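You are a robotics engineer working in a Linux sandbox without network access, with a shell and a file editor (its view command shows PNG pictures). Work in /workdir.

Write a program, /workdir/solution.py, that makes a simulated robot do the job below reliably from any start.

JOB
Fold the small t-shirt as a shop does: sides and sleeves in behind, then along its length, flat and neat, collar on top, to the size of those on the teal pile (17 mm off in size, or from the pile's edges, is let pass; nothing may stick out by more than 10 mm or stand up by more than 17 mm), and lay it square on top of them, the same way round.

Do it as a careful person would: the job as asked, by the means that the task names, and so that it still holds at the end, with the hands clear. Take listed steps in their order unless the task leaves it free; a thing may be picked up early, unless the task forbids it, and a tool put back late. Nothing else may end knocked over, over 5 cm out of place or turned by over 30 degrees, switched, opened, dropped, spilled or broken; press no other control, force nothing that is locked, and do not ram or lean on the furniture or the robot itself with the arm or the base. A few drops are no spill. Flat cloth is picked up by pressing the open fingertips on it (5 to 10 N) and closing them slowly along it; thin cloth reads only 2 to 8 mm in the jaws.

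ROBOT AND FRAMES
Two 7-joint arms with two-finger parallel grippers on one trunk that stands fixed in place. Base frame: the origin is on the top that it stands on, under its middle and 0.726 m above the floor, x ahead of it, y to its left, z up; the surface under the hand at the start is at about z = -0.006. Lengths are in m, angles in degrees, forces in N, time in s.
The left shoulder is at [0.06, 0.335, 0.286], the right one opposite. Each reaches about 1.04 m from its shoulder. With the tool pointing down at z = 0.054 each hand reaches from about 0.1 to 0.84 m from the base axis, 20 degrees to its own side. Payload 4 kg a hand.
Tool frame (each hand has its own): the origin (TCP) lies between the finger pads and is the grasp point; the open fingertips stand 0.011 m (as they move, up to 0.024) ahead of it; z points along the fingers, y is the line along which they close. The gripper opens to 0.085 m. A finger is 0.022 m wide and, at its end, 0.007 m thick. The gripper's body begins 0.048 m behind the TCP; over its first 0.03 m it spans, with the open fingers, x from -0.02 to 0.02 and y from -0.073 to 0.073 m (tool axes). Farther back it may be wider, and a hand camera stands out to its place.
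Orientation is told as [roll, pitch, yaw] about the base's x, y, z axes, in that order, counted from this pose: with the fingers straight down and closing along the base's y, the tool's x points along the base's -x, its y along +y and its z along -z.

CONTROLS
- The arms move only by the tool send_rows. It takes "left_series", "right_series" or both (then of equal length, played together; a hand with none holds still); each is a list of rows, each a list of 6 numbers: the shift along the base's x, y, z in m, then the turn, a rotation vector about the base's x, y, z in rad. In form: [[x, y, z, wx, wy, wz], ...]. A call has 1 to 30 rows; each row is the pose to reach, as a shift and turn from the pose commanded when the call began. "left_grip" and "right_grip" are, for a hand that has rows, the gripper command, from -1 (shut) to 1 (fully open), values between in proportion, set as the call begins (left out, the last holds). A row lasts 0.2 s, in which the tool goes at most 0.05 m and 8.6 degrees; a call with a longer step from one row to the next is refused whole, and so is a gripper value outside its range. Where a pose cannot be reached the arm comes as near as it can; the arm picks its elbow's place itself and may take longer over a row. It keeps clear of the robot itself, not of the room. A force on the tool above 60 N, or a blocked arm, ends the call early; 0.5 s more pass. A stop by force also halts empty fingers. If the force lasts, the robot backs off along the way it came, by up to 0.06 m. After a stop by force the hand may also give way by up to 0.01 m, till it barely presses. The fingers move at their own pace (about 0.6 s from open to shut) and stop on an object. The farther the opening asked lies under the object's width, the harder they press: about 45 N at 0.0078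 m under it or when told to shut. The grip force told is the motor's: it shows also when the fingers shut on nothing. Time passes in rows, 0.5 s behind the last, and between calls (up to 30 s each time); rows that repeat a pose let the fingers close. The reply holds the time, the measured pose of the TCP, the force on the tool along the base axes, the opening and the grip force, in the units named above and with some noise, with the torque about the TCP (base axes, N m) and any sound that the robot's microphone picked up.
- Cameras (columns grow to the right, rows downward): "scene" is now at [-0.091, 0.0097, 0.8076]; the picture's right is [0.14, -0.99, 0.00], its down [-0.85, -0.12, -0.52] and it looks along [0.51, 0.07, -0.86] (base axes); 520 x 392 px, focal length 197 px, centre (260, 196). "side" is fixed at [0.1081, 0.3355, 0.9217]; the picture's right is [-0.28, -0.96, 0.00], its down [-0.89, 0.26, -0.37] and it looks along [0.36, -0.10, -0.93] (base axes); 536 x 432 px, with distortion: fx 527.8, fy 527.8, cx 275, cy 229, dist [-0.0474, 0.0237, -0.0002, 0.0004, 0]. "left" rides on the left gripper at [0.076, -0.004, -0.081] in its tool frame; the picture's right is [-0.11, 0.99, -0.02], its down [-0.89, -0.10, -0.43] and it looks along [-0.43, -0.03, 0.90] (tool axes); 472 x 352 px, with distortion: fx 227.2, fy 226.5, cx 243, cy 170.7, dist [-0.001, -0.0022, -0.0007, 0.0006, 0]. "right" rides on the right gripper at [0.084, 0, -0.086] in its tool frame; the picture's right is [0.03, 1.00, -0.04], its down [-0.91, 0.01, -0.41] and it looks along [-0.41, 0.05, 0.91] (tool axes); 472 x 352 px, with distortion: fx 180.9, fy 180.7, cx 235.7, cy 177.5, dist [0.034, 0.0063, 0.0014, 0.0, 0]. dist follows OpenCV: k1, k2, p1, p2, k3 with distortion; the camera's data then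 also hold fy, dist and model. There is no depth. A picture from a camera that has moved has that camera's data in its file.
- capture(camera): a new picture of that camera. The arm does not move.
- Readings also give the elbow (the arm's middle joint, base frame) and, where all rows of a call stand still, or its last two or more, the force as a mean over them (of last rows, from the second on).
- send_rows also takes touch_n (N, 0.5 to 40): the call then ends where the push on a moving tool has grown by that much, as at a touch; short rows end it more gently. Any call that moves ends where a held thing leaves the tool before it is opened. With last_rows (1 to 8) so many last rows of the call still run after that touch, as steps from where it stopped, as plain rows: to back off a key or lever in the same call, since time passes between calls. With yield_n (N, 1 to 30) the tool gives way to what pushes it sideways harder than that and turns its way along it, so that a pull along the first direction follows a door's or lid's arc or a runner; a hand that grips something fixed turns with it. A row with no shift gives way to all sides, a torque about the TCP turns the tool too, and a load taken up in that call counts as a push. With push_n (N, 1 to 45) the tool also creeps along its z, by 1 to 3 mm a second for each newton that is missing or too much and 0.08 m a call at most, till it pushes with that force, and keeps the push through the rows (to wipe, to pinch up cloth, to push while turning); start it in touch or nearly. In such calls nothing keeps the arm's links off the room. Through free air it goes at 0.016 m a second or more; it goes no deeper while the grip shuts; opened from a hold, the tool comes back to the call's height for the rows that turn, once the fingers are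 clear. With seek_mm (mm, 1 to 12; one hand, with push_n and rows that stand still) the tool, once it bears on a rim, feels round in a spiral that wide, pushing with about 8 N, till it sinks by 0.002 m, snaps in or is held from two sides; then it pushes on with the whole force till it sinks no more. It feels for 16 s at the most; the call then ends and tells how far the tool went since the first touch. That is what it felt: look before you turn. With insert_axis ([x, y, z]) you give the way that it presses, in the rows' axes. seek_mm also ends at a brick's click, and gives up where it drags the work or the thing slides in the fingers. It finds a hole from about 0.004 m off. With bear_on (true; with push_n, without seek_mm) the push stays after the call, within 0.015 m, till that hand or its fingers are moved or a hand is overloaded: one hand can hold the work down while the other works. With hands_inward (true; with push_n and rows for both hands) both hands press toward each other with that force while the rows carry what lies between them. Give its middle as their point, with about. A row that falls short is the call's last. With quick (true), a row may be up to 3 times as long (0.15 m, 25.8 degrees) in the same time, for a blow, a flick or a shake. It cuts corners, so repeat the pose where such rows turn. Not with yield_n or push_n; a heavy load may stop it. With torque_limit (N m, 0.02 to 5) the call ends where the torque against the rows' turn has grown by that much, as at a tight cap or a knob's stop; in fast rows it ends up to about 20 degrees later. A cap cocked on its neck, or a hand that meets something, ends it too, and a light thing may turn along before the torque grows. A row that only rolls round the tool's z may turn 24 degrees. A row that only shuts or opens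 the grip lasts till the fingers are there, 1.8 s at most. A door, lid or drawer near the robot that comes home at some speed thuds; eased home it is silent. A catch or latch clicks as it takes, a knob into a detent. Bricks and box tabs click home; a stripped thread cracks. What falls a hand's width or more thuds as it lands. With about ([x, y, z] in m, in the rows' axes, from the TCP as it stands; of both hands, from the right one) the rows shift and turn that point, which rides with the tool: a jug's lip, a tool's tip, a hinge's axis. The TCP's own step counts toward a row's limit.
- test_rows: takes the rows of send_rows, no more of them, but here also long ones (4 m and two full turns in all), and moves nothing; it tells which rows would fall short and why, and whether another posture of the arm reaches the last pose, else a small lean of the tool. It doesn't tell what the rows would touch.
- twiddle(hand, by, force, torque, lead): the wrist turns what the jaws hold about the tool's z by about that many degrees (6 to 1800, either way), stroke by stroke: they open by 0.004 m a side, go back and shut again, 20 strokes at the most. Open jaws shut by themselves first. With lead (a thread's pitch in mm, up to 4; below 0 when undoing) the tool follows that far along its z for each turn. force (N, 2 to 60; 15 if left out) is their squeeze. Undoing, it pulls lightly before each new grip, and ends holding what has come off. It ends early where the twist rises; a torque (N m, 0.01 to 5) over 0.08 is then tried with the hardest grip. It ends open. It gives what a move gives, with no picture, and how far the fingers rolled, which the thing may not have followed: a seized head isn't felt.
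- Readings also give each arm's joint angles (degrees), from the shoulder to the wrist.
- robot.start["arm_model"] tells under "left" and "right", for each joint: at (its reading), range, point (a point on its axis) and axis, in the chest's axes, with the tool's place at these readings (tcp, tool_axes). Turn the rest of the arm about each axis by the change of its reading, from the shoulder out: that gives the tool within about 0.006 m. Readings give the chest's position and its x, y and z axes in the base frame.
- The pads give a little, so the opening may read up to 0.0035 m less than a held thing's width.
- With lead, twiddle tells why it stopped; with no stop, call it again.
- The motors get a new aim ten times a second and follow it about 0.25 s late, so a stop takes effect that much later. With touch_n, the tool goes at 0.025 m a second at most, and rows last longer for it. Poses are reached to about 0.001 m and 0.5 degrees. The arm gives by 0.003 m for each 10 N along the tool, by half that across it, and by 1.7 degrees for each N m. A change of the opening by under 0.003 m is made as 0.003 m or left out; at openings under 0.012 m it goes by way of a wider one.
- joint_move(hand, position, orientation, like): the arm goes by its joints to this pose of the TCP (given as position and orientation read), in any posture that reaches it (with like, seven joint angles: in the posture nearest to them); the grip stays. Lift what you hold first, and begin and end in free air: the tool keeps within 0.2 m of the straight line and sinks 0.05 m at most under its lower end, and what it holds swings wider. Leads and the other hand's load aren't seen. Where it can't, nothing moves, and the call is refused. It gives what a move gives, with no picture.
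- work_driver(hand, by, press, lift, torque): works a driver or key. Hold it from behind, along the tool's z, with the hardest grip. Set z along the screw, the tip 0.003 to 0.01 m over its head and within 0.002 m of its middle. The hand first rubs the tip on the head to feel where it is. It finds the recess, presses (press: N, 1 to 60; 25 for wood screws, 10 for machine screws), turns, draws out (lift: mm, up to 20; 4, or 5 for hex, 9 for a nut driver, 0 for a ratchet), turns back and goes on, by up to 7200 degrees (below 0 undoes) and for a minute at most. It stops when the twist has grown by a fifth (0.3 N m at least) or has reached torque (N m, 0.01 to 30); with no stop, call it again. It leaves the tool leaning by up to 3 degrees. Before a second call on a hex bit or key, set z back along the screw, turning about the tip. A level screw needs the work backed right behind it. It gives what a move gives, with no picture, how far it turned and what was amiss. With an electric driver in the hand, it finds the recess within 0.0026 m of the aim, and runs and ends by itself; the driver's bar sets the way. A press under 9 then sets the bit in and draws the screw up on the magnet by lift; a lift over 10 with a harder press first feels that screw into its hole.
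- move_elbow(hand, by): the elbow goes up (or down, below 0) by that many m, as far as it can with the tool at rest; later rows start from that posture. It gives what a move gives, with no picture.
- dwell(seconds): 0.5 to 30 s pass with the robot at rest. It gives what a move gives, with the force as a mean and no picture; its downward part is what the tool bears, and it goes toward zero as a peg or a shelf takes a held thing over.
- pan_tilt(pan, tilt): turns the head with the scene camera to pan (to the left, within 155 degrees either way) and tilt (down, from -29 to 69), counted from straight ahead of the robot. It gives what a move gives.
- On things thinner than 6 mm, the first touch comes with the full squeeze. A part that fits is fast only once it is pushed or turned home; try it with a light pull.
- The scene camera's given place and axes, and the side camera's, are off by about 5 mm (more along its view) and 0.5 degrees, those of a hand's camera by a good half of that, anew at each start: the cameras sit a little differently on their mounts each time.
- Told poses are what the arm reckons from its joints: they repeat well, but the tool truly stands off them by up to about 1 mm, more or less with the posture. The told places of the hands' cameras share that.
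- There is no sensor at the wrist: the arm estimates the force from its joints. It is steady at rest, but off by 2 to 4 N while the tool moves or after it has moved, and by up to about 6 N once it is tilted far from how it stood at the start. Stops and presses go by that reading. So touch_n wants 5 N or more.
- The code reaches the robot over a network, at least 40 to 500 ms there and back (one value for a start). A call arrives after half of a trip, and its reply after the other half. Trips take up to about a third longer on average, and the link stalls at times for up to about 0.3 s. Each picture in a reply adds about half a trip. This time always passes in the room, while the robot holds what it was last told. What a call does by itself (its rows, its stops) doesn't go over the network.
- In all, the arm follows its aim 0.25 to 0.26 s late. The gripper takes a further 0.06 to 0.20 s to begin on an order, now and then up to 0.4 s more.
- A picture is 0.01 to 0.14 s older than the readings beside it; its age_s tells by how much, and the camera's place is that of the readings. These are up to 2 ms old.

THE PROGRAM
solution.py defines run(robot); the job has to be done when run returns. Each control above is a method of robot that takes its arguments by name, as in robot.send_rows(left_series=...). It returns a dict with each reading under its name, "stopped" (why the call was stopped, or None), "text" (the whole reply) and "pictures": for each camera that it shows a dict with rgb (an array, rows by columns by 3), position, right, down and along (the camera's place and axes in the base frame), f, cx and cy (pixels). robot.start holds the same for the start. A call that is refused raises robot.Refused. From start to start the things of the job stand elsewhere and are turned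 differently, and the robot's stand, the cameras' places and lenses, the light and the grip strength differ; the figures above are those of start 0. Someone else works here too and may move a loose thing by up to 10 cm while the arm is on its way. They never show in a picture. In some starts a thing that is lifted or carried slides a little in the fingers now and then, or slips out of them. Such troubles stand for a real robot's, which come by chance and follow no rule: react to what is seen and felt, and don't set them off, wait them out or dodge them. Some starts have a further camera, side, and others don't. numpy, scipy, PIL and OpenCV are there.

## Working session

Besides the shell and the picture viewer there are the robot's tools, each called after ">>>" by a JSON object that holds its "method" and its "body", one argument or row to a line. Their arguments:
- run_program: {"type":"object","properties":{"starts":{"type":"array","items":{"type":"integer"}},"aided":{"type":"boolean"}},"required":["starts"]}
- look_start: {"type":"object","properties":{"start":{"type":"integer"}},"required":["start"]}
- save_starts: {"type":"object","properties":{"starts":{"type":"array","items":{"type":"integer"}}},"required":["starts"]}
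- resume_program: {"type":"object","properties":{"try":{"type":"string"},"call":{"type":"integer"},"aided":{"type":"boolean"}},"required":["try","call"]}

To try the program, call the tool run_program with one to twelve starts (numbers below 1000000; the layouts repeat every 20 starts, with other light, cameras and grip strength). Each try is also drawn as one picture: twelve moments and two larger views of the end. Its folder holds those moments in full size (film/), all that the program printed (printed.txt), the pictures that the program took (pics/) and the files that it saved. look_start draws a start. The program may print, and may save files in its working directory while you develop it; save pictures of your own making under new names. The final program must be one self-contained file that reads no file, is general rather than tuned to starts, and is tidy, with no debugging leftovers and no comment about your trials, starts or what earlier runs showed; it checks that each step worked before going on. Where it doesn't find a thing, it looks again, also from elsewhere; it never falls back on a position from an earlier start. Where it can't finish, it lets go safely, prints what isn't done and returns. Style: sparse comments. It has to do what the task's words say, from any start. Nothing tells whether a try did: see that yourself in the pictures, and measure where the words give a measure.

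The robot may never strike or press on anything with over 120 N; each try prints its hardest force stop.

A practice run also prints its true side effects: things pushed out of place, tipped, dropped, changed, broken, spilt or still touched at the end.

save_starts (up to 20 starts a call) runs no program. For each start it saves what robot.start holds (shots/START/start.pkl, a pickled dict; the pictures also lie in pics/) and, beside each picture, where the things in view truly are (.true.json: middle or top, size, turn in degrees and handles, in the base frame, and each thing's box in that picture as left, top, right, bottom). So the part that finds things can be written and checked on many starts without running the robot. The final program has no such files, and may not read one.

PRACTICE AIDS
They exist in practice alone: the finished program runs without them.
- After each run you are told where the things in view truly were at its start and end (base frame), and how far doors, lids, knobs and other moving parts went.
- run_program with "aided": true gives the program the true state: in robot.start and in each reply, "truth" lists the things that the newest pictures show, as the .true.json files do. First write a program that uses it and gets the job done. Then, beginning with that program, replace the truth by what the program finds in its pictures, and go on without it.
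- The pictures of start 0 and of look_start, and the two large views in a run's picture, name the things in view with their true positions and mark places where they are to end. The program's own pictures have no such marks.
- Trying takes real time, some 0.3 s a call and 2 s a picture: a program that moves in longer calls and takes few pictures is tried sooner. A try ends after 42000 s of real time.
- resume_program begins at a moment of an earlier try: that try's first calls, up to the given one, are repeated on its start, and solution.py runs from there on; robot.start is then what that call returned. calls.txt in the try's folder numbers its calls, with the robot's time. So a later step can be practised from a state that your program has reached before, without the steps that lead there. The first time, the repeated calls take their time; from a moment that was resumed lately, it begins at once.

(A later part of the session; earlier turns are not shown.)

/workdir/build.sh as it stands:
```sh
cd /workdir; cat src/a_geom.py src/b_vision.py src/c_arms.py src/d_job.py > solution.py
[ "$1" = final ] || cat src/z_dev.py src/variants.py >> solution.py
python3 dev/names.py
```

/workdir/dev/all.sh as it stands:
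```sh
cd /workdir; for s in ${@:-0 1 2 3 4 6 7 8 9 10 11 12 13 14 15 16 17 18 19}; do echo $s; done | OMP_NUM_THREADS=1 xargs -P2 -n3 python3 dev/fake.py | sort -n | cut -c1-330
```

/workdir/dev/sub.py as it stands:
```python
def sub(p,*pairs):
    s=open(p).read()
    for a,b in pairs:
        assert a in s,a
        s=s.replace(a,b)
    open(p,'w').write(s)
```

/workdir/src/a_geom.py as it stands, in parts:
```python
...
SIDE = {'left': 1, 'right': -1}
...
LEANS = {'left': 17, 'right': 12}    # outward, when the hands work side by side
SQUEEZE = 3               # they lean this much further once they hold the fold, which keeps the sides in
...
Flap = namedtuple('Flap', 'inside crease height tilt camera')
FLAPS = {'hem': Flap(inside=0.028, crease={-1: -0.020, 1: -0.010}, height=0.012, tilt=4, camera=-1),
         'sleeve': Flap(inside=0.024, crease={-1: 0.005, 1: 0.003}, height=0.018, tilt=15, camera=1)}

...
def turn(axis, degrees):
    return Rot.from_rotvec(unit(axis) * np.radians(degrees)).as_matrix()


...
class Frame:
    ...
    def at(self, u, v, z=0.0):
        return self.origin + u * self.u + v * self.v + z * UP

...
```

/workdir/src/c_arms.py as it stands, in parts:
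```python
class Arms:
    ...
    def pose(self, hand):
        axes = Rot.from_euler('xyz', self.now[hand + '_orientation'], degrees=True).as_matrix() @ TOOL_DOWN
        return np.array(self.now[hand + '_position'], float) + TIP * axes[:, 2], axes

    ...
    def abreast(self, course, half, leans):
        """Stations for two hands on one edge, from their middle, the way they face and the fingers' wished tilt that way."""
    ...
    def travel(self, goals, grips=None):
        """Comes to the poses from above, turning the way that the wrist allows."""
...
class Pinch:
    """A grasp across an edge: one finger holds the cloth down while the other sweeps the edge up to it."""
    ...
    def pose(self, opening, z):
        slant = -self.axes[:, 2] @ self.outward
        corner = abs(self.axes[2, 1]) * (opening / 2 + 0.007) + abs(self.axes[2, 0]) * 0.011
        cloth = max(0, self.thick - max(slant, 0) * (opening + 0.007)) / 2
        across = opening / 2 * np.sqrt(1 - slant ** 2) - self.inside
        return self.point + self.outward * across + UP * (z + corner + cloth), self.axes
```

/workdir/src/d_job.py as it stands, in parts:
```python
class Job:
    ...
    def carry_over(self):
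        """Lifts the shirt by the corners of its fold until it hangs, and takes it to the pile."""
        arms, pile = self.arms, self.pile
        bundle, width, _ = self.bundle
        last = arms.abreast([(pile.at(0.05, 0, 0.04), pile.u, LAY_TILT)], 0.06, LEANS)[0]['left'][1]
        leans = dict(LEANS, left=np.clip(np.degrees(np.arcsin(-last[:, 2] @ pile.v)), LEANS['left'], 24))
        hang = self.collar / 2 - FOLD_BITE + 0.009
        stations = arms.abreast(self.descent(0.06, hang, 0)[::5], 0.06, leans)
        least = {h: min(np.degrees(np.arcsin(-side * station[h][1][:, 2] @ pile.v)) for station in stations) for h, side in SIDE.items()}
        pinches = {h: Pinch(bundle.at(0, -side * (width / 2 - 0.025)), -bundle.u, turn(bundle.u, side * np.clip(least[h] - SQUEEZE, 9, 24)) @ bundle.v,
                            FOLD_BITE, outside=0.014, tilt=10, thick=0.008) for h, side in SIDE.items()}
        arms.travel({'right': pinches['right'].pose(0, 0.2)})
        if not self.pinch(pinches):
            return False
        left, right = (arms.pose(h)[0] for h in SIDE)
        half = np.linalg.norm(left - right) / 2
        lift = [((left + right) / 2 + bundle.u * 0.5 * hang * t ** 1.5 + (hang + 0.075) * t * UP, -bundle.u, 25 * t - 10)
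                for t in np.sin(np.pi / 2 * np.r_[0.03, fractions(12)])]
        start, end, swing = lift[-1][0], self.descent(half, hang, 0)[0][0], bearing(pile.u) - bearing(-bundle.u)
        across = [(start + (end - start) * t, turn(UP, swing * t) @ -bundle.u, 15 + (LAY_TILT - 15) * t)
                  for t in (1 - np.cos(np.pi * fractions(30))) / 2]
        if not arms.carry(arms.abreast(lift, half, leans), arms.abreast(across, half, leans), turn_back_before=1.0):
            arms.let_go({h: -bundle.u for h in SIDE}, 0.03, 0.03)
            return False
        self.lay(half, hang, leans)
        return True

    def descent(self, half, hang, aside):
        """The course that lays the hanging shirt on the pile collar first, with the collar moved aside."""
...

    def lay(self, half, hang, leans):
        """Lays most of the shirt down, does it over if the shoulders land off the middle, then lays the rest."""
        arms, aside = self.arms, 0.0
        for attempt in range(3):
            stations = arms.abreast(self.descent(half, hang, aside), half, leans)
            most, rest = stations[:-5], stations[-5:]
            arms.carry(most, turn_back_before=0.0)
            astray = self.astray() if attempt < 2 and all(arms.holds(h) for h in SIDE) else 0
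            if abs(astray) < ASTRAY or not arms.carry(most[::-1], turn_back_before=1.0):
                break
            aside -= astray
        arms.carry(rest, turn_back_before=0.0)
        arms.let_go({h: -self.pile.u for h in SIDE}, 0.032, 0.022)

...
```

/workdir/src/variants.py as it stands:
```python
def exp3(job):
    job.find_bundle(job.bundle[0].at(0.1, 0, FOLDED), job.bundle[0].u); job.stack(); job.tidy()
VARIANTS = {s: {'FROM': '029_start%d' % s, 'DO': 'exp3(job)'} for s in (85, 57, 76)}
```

>>> {"method": "resume_program", "body": {
  "try": "029_start57",
  "call": 71,
  "aided": true
}}

```text
start 57: the program ran to its end; ended at 229 s after 34 calls; force stops 0; side effects: none; picture: runs/031_start57/film.png
truly, at the start (base frame, m): small t-shirt middle [0.411, -0.019, 0.004], its own corners (two of the hem, then the upper outer ends) [[0.166, -0.165, 0.003], [0.194, 0.167, 0.004], [0.547, 0.223, 0.005], [0.504, -0.28, 0.005]], the middle of its top edge [0.613, -0.036, 0.003], 100% lying open; easter banner middle [0.447, 0.35, 0.071], turned -97.0 degrees; banner block middle [0.45, 0.377, 0.01], turned -97.0 degrees; plaster lamb middle [0.33, 0.39, 0.038], turned -176.0 degrees; checked napkin middle [0.645, 0.441, 0.009], its own corners [[0.565, 0.57, -0.002], [0.542, 0.355, -0.002], [0.72, 0.301, -0.002], [0.742, 0.536, -0.002]], 48% lying open; dark red mat middle [0.378, -0.007, 0.0], turned -97.0 degrees; square basket middle [0.404, 0.565, 0.013], turned -95.0 degrees; folded t-shirt middle [0.386, -0.479, 0.027]
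truly, at the end (base frame, m): small t-shirt middle [0.381, -0.471, 0.043], its own corners (two of the hem, then the upper outer ends) [[0.458, -0.549, 0.044], [0.405, -0.577, 0.04], [0.455, -0.474, 0.043], [0.348, -0.54, 0.049]], the middle of its top edge [0.443, -0.564, 0.041], 26% lying open; folded t-shirt middle [0.385, -0.477, 0.024]; folded t-shirt middle [0.384, -0.487, 0.007]; easter banner middle [0.447, 0.35, 0.071], turned -97.0 degrees; banner block middle [0.45, 0.377, 0.01], turned -97.0 degrees; plaster lamb middle [0.33, 0.39, 0.038], turned -176.0 degrees; dark red mat middle [0.378, -0.007, 0.0], turned -97.0 degrees; checked napkin middle [0.645, 0.441, 0.009], its own corners [[0.565, 0.57, -0.002], [0.542, 0.355, -0.002], [0.72, 0.301, -0.002], [0.742, 0.536, -0.002]], 48% lying open; square basket middle [0.404, 0.565, 0.013], turned -95.0 degrees
```

```bash
cd /workdir && python3 dev/ev.py 030,031; python3 dev/as.py 030,031; python3 -c "
import cv2; a=cv2.imread('a.png')[573:]; import numpy as np; cv2.imwrite('a.png',np.hstack([a[:218],a[218:436]]))"
```

```text
== 57 {'FROM': '029_start5 T 229 pinches 1
   pile [180, 217, 26] bundle [165, 211] tops [] over f/c/l/r [8, 8, 4, 2] duck [83, 1] H50/98 [27, 34]
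   true c [98, -1] corners [[2, 82], [1, -78], [202, 93], [205, -86]] neck [210, 4] hem [[205, 24], [201, -35]] top/mean [32, 15] pile c [[105, -1]]
== 85 {'FROM': '029_start8 T 242 pinches 1
   pile [180, 219, 27] bundle [172, 215] tops [] over f/c/l/r [8, 3, 10, 3] duck [84, 7] H50/98 [27, 33]
   true c [100, 2] corners [[9, 81], [1, -76], [196, 97], [200, -92]] neck [210, 7] hem [[208, 46], [204, -27]] top/mean [31, 14] pile c [[107, 2]]
030_start85 19@201 -9@216 neck[231, 13] | 10@201 4@207 neck[235, -1] | I[14, 3][208, 7] I[14, 2][210, 7]
031_start57 8@200 1@212 neck[243, 4] | I[6, 7][211, 2] I[6, 5][210, 4]
```

View /workdir/a.png

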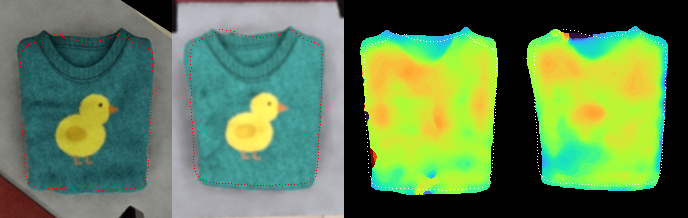

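```bash
cd /workdir && python3 - <<'E'
exec(open('dev/sub.py').read())
sub('src/a_geom.py',("{-1: -0.020, 1: -0.010}","{-1: -0.017, 1: -0.008}"),("{-1: 0.005, 1: 0.003}","{-1: 0.006, 1: 0.0035}"))
s=open('src/d_job.py').read()
a=s.index("        last = arms.abreast("); b=s.index("        arms.travel({'right': pinches['right'].pose(0, 0.2)})")
s=s[:a]+'''        hang = self.collar / 2 - FOLD_BITE + 0.009
        leans = dict(LEANS, left=np.clip(self.leans_in_descent(hang, LEANS)['left'][-1], LEANS['left'], 24))
        first = {h: np.clip(min(needed) - SQUEEZE, 9, 24) for h, needed in self.leans_in_descent(hang, leans).items()}
        pinches = {h: Pinch(bundle.at(0, -side * (width / 2 - 0.025)), -bundle.u, turn(bundle.u, side * first[h]) @ bundle.v,
                            FOLD_BITE, outside=0.014, tilt=10, thick=0.008) for h, side in SIDE.items()}
'''+s[b:]
s=s.replace('''    def lay(self, half''','''    def leans_in_descent(self, hang, wished):
        stations = self.arms.abreast(self.descent(0.06, hang, 0)[::5], 0.06, wished)
        return {h: [np.degrees(np.arcsin(-side * station[h][1][:, 2] @ self.pile.v)) for station in stations] for h, side in SIDE.items()}

    def lay(self, half''')
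open('src/d_job.py','w').write(s)
E
echo 'VARIANTS = {}' > src/variants.py; sh build.sh && sh dev/all.sh | cut -c1-150
```

```text
undefined set() unused {'sys', '__getattr__'}
0 228 5 [-2, -1] [-7, -3] 24 []
1 233 5 [-1, 0] [-8, 0] 24 []
2 228 5 [-1, 0] [-7, 4] 26 []
3 225 5 [-1, 1] [-6, -3] 24 []
4 226 5 [-1, 0] [-7, 1] 24 []
6 234 5 [-1, 0] [-8, 1] 24 []
7 228 5 [-2, 0] [-6, -3] 24 []
8 228 5 [-1, 0] [-7, 2] 24 []
9 227 5 [-1, 0] [-6, 3] 24 []
10 224 5 [-1, 0] [-6, 3] 24 ["22 fold_sides/turn_in/pinch ['fore-upper 7']", "30 fold_sides/turn_in/let_go/stroke ['fore-upper -3']"]
11 220 5 [-1, 0] [-7, -1] 24 []
12 223 5 [-1, 0] [-7, 1] 24 []
13 226 5 [-1, 0] [-7, 1] 24 []
14 224 5 [-1, 0] [-7, -2] 24 []
15 233 5 [-2, 0] [-4, -7] 24 []
16 225 5 [-1, 0] [-3, 6] 24 ["74 stack/carry_over/pinch ['cam-hand 7']", "76 stack/carry_over/pinch ['cam-hand 7']", "77 stack/carry_over/pinch ['cam-
17 231 5 [-1, 0] [-4, 6] 24 []
18 232 5 [-1, 0] [-7, 0] 24 []
19 231 5 [-2, 0] [-7, -3] 24 []
```

```bash
cd /workdir && sed -i 's/min(needed) - SQUEEZE, 9, 24)/min(needed) - SQUEEZE, 9.5, 24)/' src/d_job.py && sh build.sh && sh dev/all.sh 25 16 | cut -c1-250
```

```text
undefined set() unused {'sys', '__getattr__'}
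16 225 5 [-1, 0] [-3, 6] 24 ["74 stack/carry_over/pinch ['cam-hand 10']", "76 stack/carry_over/pinch ['cam-hand 10']", "77 stack/carry_over/pinch ['cam-hand 10']", "78 stack/carry_over/pinch ['cam-hand 10']", "79 stack/carry_over/pinch ['cam-hand 10'
25 242 5 [-1, 0] [-1, -8] 26 []
```

>>> {"method": "run_program", "body": {
  "starts": [62,96,49,52,53,54,79,25],
  "aided": true
}}

```text
start 62: the program ran to its end; ended at 202 s after 101 calls; force stops 0; side effects: none; picture: runs/032_start62/film.png
truly, at the start (base frame, m): small t-shirt middle [0.423, 0.158, 0.003], its own corners (two of the hem, then the upper outer ends) [[0.218, -0.041, 0.003], [0.169, 0.289, 0.003], [0.499, 0.424, 0.004], [0.573, -0.075, 0.004]], the middle of its top edge [0.623, 0.188, 0.003], 100% lying open; easter banner middle [0.403, 0.506, 0.07], turned -100.0 degrees; banner block middle [0.407, 0.533, 0.009], turned -100.0 degrees; dark red mat middle [0.401, 0.126, -0.001], turned -88.0 degrees; plaster lamb middle [0.281, 0.508, 0.037], turned -136.0 degrees; checked napkin middle [0.584, 0.614, 0.009], its own corners [[0.484, 0.727, -0.002], [0.497, 0.512, -0.002], [0.681, 0.489, -0.002], [0.663, 0.724, -0.002]], 48% lying open; square basket middle [0.329, 0.707, 0.012], turned -81.0 degrees; folded t-shirt middle [0.458, -0.336, 0.027]; folded t-shirt middle [0.46, -0.344, 0.007]
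truly, at the end (base frame, m): small t-shirt middle [0.449, -0.331, 0.046], its own corners (two of the hem, then the upper outer ends) [[0.55, -0.362, 0.042], [0.517, -0.411, 0.041], [0.514, -0.31, 0.049], [0.461, -0.392, 0.048]], the middle of its top edge [0.545, -0.379, 0.041], 26% lying open; folded t-shirt middle [0.456, -0.335, 0.024]; folded t-shirt middle [0.46, -0.344, 0.006]; dark red mat middle [0.401, 0.126, -0.001], turned -88.0 degrees; easter banner middle [0.403, 0.506, 0.07], turned -100.0 degrees; plaster lamb middle [0.281, 0.508, 0.037], turned -136.0 degrees; banner block middle [0.407, 0.533, 0.009], turned -100.0 degrees

start 96: the program ran to its end; ended at 212 s after 102 calls; force stops 0; side effects: none; picture: runs/032_start96/film.png
truly, at the start (base frame, m): small t-shirt middle [0.47, -0.027, -0.002], its own corners (two of the hem, then the upper outer ends) [[0.265, -0.226, -0.003], [0.216, 0.103, -0.002], [0.545, 0.24, -0.002], [0.621, -0.259, -0.002]], the middle of its top edge [0.67, 0.003, -0.003], 100% lying open; easter banner middle [0.432, 0.375, 0.065], turned -88.0 degrees; banner block middle [0.431, 0.402, 0.004], turned -88.0 degrees; plaster lamb middle [0.31, 0.392, 0.032], turned -163.0 degrees; dark red mat middle [0.419, 0.007, -0.006], turned -86.0 degrees; checked napkin middle [0.604, 0.492, 0.003], its own corners [[0.503, 0.605, -0.008], [0.517, 0.389, -0.008], [0.701, 0.367, -0.008], [0.683, 0.601, -0.008]], 48% lying open; folded t-shirt middle [0.498, -0.445, 0.021]; square basket middle [0.362, 0.571, 0.007], turned -87.0 degrees; folded t-shirt middle [0.496, -0.453, 0.001]
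truly, at the end (base frame, m): small t-shirt middle [0.496, -0.442, 0.037], its own corners (two of the hem, then the upper outer ends) [[0.564, -0.531, 0.038], [0.506, -0.559, 0.034], [0.56, -0.448, 0.035], [0.466, -0.492, 0.039]], the middle of its top edge [0.55, -0.535, 0.042], 27% lying open; folded t-shirt middle [0.497, -0.441, 0.017]; folded t-shirt middle [0.496, -0.452, 0.0]; easter banner middle [0.432, 0.375, 0.065], turned -88.0 degrees; banner block middle [0.431, 0.402, 0.004], turned -88.0 degrees; plaster lamb middle [0.31, 0.392, 0.032], turned -163.0 degrees; dark red mat middle [0.419, 0.007, -0.006], turned -86.0 degrees; checked napkin middle [0.604, 0.492, 0.003], its own corners [[0.503, 0.605, -0.008], [0.517, 0.389, -0.008], [0.701, 0.367, -0.008], [0.683, 0.601, -0.008]], 48% lying open; square basket middle [0.362, 0.571, 0.007], turned -87.0 degrees

start 49: the program ran to its end; ended at 227 s after 102 calls; force stops 0; side effects: none; picture: runs/032_start49/film.png
truly, at the start (base frame, m): small t-shirt middle [0.44, -0.025, 0.002], its own corners (two of the hem, then the upper outer ends) [[0.233, -0.222, 0.002], [0.188, 0.108, 0.002], [0.519, 0.24, 0.003], [0.588, -0.26, 0.003]], the middle of its top edge [0.641, 0.002, 0.002], 100% lying open; easter banner middle [0.408, 0.342, 0.069], turned -87.0 degrees; folded t-shirt middle [0.428, -0.484, 0.026]; banner block middle [0.407, 0.369, 0.008], turned -87.0 degrees; folded t-shirt middle [0.432, -0.492, 0.006]; dark red mat middle [0.41, -0.02, -0.002], turned -83.0 degrees; checked napkin middle [0.565, 0.469, 0.007], its own corners [[0.459, 0.578, -0.003], [0.482, 0.363, -0.003], [0.667, 0.348, -0.003], [0.639, 0.582, -0.003]], 48% lying open;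 plaster lamb middle [0.259, 0.344, 0.036], turned -174.0 degrees
truly, at the end (base frame, m): small t-shirt middle [0.42, -0.484, 0.044], its own corners (two of the hem, then the upper outer ends) [[0.524, -0.51, 0.041], [0.5, -0.569, 0.041], [0.48, -0.446, 0.042], [0.43, -0.551, 0.045]], the middle of its top edge [0.523, -0.526, 0.04], 26% lying open; folded t-shirt middle [0.427, -0.483, 0.023]; easter banner middle [0.408, 0.342, 0.069], turned -87.0 degrees; folded t-shirt middle [0.431, -0.492, 0.005]; banner block middle [0.407, 0.369, 0.008], turned -87.0 degrees; plaster lamb middle [0.259, 0.344, 0.036], turned -174.0 degrees; dark red mat middle [0.41, -0.02, -0.002], turned -83.0 degrees; checked napkin middle [0.565, 0.469, 0.007], its own corners [[0.459, 0.578, -0.003], [0.482, 0.363, -0.003], [0.667, 0.348, -0.003], [0.639, 0.582, -0.003]], 48% lying open; square basket middle [0.312, 0.558, 0.011], turned -80.0 degrees

start 52: the program ran to its end; ended at 216 s after 105 calls; force stops 0; side effects: none; picture: runs/032_start52/film.png
truly, at the start (base frame, m): small t-shirt middle [0.477, 0.001, 0.002], its own corners (two of the hem, then the upper outer ends) [[0.244, -0.165, 0.001], [0.246, 0.168, 0.002], [0.592, 0.252, 0.002], [0.59, -0.252, 0.002]], the middle of its top edge [0.679, 0.0, 0.001], 100% lying open; dark red mat middle [0.443, 0.005, -0.003], turned -95.0 degrees; easter banner middle [0.528, 0.364, 0.068], turned -77.0 degrees; folded t-shirt middle [0.477, -0.436, 0.025]; folded t-shirt middle [0.482, -0.443, 0.005]; plaster lamb middle [0.358, 0.398, 0.035], turned -158.0 degrees; banner block middle [0.522, 0.391, 0.007], turned -77.0 degrees
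truly, at the end (base frame, m): small t-shirt middle [0.47, -0.44, 0.042], its own corners (two of the hem, then the upper outer ends) [[0.582, -0.425, 0.039], [0.562, -0.506, 0.038], [0.521, -0.389, 0.042], [0.488, -0.504, 0.045]], the middle of its top edge [0.58, -0.458, 0.037], 26% lying open; folded t-shirt middle [0.475, -0.436, 0.021]; folded t-shirt middle [0.481, -0.443, 0.004]; easter banner middle [0.528, 0.364, 0.068], turned -77.0 degrees; plaster lamb middle [0.358, 0.398, 0.035], turned -158.0 degrees; banner block middle [0.522, 0.391, 0.007], turned -77.0 degrees; dark red mat middle [0.443, 0.005, -0.003], turned -95.0 degrees; square basket middle [0.44, 0.576, 0.01], turned -91.0 degrees; checked napkin middle [0.689, 0.459, 0.007], its own corners [[0.606, 0.586, -0.004], [0.588, 0.371, -0.004], [0.767, 0.321, -0.004], [0.783, 0.556, -0.004]], 48% lying open

start 53: the program ran to its end; ended at 243 s after 114 calls; force stops 0; side effects: none; picture: runs/032_start53/film.png
truly, at the start (base frame, m): small t-shirt middle [0.452, 0.011, 0.006], its own corners (two of the hem, then the upper outer ends) [[0.225, -0.162, 0.005], [0.216, 0.171, 0.006], [0.56, 0.266, 0.006], [0.574, -0.238, 0.006]], the middle of its top edge [0.655, 0.016, 0.005], 100% lying open; easter banner middle [0.457, 0.389, 0.073], turned -97.0 degrees; banner block middle [0.46, 0.417, 0.012], turned -97.0 degrees; plaster lamb middle [0.342, 0.423, 0.04], turned 167.0 degrees; dark red mat middle [0.458, 0.012, 0.002], turned -92.0 degrees; folded t-shirt middle [0.315, -0.413, 0.029]; folded t-shirt middle [0.32, -0.42, 0.009]; checked napkin middle [0.654, 0.481, 0.011], its own corners [[0.568, 0.606, 0.0], [0.555, 0.39, 0.0], [0.736, 0.346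, 0.0], [0.746, 0.581, 0.0]], 48% lying open; square basket middle [0.423, 0.588, 0.015], turned -94.0 degrees
truly, at the end (base frame, m): small t-shirt middle [0.306, -0.419, 0.047], its own corners (two of the hem, then the upper outer ends) [[0.417, -0.397, 0.043], [0.398, -0.483, 0.043], [0.362, -0.379, 0.046], [0.334, -0.488, 0.055]], the middle of its top edge [0.413, -0.447, 0.042], 27% lying open; folded t-shirt middle [0.315, -0.413, 0.027]; folded t-shirt middle [0.32, -0.42, 0.009]; easter banner middle [0.457, 0.389, 0.073], turned -97.0 degrees; banner block middle [0.46, 0.417, 0.012], turned -97.0 degrees; plaster lamb middle [0.342, 0.423, 0.04], turned 167.0 degrees; dark red mat middle [0.458, 0.012, 0.002], turned -92.0 degrees; checked napkin middle [0.654, 0.481, 0.011], its own corners [[0.568, 0.606, 0.0], [0.555, 0.39, 0.0], [0.736, 0.346, 0.0], [0.746, 0.581, 0.0]], 48% lying open; square basket middle [0.423, 0.588, 0.015], turned -94.0 degrees

start 54: the program ran to its end; ended at 282 s after 116 calls; force stops 0; side effects: none; picture: runs/032_start54/film.png
truly, at the start (base frame, m): small t-shirt middle [0.408, 0.099, 0.001], its own corners (two of the hem, then the upper outer ends) [[0.217, -0.114, 0.0], [0.146, 0.212, 0.001], [0.466, 0.37, 0.001], [0.574, -0.124, 0.001]], the middle of its top edge [0.606, 0.142, 0.0], 100% lying open; easter banner middle [0.346, 0.508, 0.067], turned -107.0 degrees; checked napkin middle [0.538, 0.62, 0.006], its own corners [[0.435, 0.731, -0.005], [0.454, 0.516, -0.005], [0.639, 0.498, -0.005], [0.614, 0.732, -0.005]], 48% lying open; banner block middle [0.353, 0.534, 0.006], turned -106.0 degrees; dark red mat middle [0.407, 0.132, -0.004], turned -85.0 degrees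; plaster lamb middle [0.227, 0.499, 0.034], turned -146.0 degrees; folded t-shirt middle [0.515, -0.292, 0.024]; square basket middle [0.263, 0.705, 0.009], turned -75.0 degrees; folded t-shirt middle [0.522, -0.296, 0.004]
truly, at the end (base frame, m): small t-shirt middle [0.511, -0.306, 0.04], its own corners (two of the hem, then the upper outer ends) [[0.614, -0.274, 0.036], [0.614, -0.324, 0.042], [0.547, -0.248, 0.038], [0.547, -0.363, 0.046]], the middle of its top edge [0.62, -0.29, 0.038], 26% lying open; folded t-shirt middle [0.516, -0.298, 0.02]; folded t-shirt middle [0.522, -0.296, 0.003]; dark red mat middle [0.407, 0.132, -0.004], turned -85.0 degrees; easter banner middle [0.346, 0.508, 0.067], turned -107.0 degrees; banner block middle [0.353, 0.534, 0.006], turned -106.0 degrees; plaster lamb middle [0.227, 0.499, 0.034], turned -146.0 degrees
INSPECT it hangs about 23 mm over an edge

start 79: the program ran to its end; ended at 218 s after 104 calls; force stops 0; side effects: none; picture: runs/032_start79/film.png
truly, at the start (base frame, m): small t-shirt middle [0.457, -0.003, 0.006], its own corners (two of the hem, then the upper outer ends) [[0.231, -0.178, 0.005], [0.219, 0.155, 0.006], [0.561, 0.254, 0.006], [0.581, -0.25, 0.006]], the middle of its top edge [0.659, 0.005, 0.005], 100% lying open; dark red mat middle [0.446, 0.029, 0.001], turned -94.0 degrees; easter banner middle [0.446, 0.396, 0.072], turned -82.0 degrees; banner block middle [0.442, 0.423, 0.011], turned -82.0 degrees; plaster lamb middle [0.334, 0.422, 0.039], turned 141.0 degrees; folded t-shirt middle [0.306, -0.419, 0.029]; folded t-shirt middle [0.314, -0.422, 0.009]
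truly, at the end (base frame, m): small t-shirt middle [0.297, -0.426, 0.045], its own corners (two of the hem, then the upper outer ends) [[0.38, -0.366, 0.043], [0.405, -0.424, 0.042], [0.319, -0.358, 0.044], [0.352, -0.464, 0.048]], the middle of its top edge [0.4, -0.383, 0.041], 26% lying open; folded t-shirt middle [0.303, -0.419, 0.025]; folded t-shirt middle [0.313, -0.422, 0.008]; easter banner middle [0.446, 0.396, 0.072], turned -82.0 degrees; banner block middle [0.442, 0.423, 0.011], turned -82.0 degrees; dark red mat middle [0.446, 0.029, 0.001], turned -94.0 degrees; plaster lamb middle [0.334, 0.422, 0.039], turned 141.0 degrees; checked napkin middle [0.658, 0.492, 0.011], its own corners [[0.574, 0.617, 0.0], [0.558, 0.402, 0.0], [0.738, 0.355, 0.0], [0.751, 0.59, 0.0]], 48% lying open

start 25: the program ran to its end; ended at 244 s after 103 calls; force stops 0; side effects: none; picture: runs/032_start25/film.png
truly, at the start (base frame, m): small t-shirt middle [0.424, 0.062, 0.004], its own corners (two of the hem, then the upper outer ends) [[0.203, -0.119, 0.003], [0.183, 0.214, 0.004], [0.523, 0.32, 0.004], [0.554, -0.183, 0.004]], the middle of its top edge [0.626, 0.074, 0.003], 100% lying open; easter banner middle [0.461, 0.403, 0.07], turned -87.0 degrees; banner block middle [0.46, 0.431, 0.009], turned -87.0 degrees; dark red mat middle [0.42, 0.036, -0.001], turned -94.0 degrees; plaster lamb middle [0.292, 0.433, 0.037], turned 169.0 degrees; checked napkin middle [0.615, 0.5, 0.009], its own corners [[0.526, 0.622, -0.002], [0.517, 0.407, -0.002], [0.699, 0.365, -0.002], [0.704, 0.601, -0.002]], 48% lying open; folded t-shirt middle [0.391, -0.433, 0.027]; folded t-shirt middle [0.397, -0.427, 0.007]
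truly, at the end (base frame, m): small t-shirt middle [0.393, -0.439, 0.044], its own corners (two of the hem, then the upper outer ends) [[0.341, -0.34, 0.039], [0.446, -0.349, 0.041], [0.344, -0.385, 0.044], [0.458, -0.403, 0.047]], the middle of its top edge [0.407, -0.322, 0.039], 28% lying open; folded t-shirt middle [0.39, -0.434, 0.024]; folded t-shirt middle [0.397, -0.427, 0.006]; easter banner middle [0.461, 0.403, 0.07], turned -87.0 degrees; dark red mat middle [0.42, 0.036, -0.001], turned -94.0 degrees; banner block middle [0.46, 0.431, 0.009], turned -87.0 degrees; plaster lamb middle [0.292, 0.433, 0.037], turned 169.0 degrees; checked napkin middle [0.615, 0.5, 0.009], its own corners [[0.526, 0.622, -0.002], [0.517, 0.407, -0.002], [0.699, 0.365, -0.002], [0.704, 0.601, -0.002]], 48% lying open
```

```bash
cd /workdir && python3 dev/ev.py 032; python3 dev/as.py 032; python3 -c "
import cv2; a=cv2.imread('a.png')[364:]; cv2.imwrite('a.png',a)"
```

```text
== 25 {} T 243 pinches 5
   pile [179, 218, 29] bundle [173, 218] tops [24, 40] over f/c/l/r [6, 14, 6, 13] duck [97, -4] H50/98 [27, 33]
   true c [104, -3] corners [[7, 78], [7, -80], [216, 82], [209, -98]] neck [222, -8] hem [[199, 56], [198, -49]] top/mean [32, 14] pile c [[109, 0]]
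== 49 {} T 226 pinches 5
   pile [179, 218, 30] bundle [172, 218] tops [27, 33] over f/c/l/r [5, 10, 0, 4] duck [85, 1] H50/98 [27, 34]
   true c [100, -3] corners [[6, 81], [5, -81], [201, 93], [206, -86]] neck [211, 3] hem [[205, 17], [208, -46]] top/mean [31, 14] pile c [[106, 1]]
== 52 {} T 216 pinches 5
   pile [181, 220, 26] bundle [173, 214] tops [28, 42] over f/c/l/r [4, 10, -4, 10] duck [85, -2] H50/98 [28, 34]
   true c [103, -5] corners [[7, 77], [4, -84], [205, 84], [207, -94]] neck [214, -3] hem [[210, 30], [206, -53]] top/mean [36, 17] pile c [[107, -1]]
== 53 {} T 243 pinches 5
   pile [178, 217, 31] bundle [176, 228] tops [24, 32] over f/c/l/r [7, 10, -1, 16] duck [84, -6] H50/98 [27, 33]
   true c [100, -8] corners [[2, 73], [1, -85], [209, 76], [199, -99]] neck [211, -14] hem [[205, 35], [203, -53]] top/mean [32, 12] pile c [[108, 0]]
== 54 {} T 281 pinches 5
   pile [179, 218, 27] bundle [174, 219] tops [25, 36] over f/c/l/r [4, 9, -13, 24] duck [85, -7] H50/98 [25, 36]
   true c [101, -13] corners [[14, 79], [-2, -83], [208, 71], [198, -105]] neck [211, -18] hem [[209, -2], [199, -51]] top/mean [36, 14] pile c [[108, -6]]
== 62 {} T 201 pinches 5
   pile [179, 217, 31] bundle [174, 219] tops [26, 42] over f/c/l/r [6, 2, 5, 6] duck [80, 3] H50/98 [27, 35]
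   true c [97, -2] corners [[5, 82], [-1, -79], [195, 94], [200, -87]] neck [204, 4] hem [[200, 21], [195, -38]] top/mean [32, 14] pile c [[105, -2]]
== 79 {} T 217 pinches 5
   pile [179, 218, 28] bundle [173, 218] tops [25, 36] over f/c/l/r [5, 6, 0, 7] duck [86, 2] H50/98 [26, 33]
   true c [98, -3] corners [[1, 74], [3, -82], [199, 92], [204, -88]] neck [210, 2] hem [[197, 25], [201, -38]] top/mean [32, 14] pile c [[107, 1]]
== 96 {} T 212 pinches 5
   pile [179, 218, 25] bundle [176, 220] tops [22, 32] over f/c/l/r [0, 9, 4, 8] duck [82, 4] H50/98 [25, 29]
   true c [103, -2] corners [[10, 85], [2, -78], [204, 91], [199, -95]] neck [211, 1] hem [[214, 15], [211, -49]] top/mean [34, 16] pile c [[103, -1]]
032_start25 5@201 10@204 neck[234, -5] | I[9, 14][221, -9] I[9, 12][222, -8]
032_start49 3@201 2@221 neck[240, -4] | I[5, 5][212, 2] I[5, 3][211, 3]
032_start52 8@203 -2@235 neck[244, -1] | I[1, 11][214, -5] I[1, 8][214, -3]
032_start53 -10@200 9@203 neck[232, -12] | I[2, 18][210, -16] I[3, 17][212, -15] I[3, 15][211, -14]
032_start54 17@237 -8@230 neck[241, 1] | 8@224 6@229 neck[237, -11] | I[0, 16][212, -9] I[-8, 29][210, -23] I[-8, 22][211, -18]
032_start62 4@201 -1@209 neck[228, 3] | I[7, 7][203, 3] I[7, 7][204, 4]
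032_start79 7@207 1@206 neck[230, 0] | I[6, 7][208, 0] I[5, 6][210, 2]
032_start96 13@201 6@201 neck[240, -6] | I[6, 11][211, 0] I[6, 10][211, 1]
```

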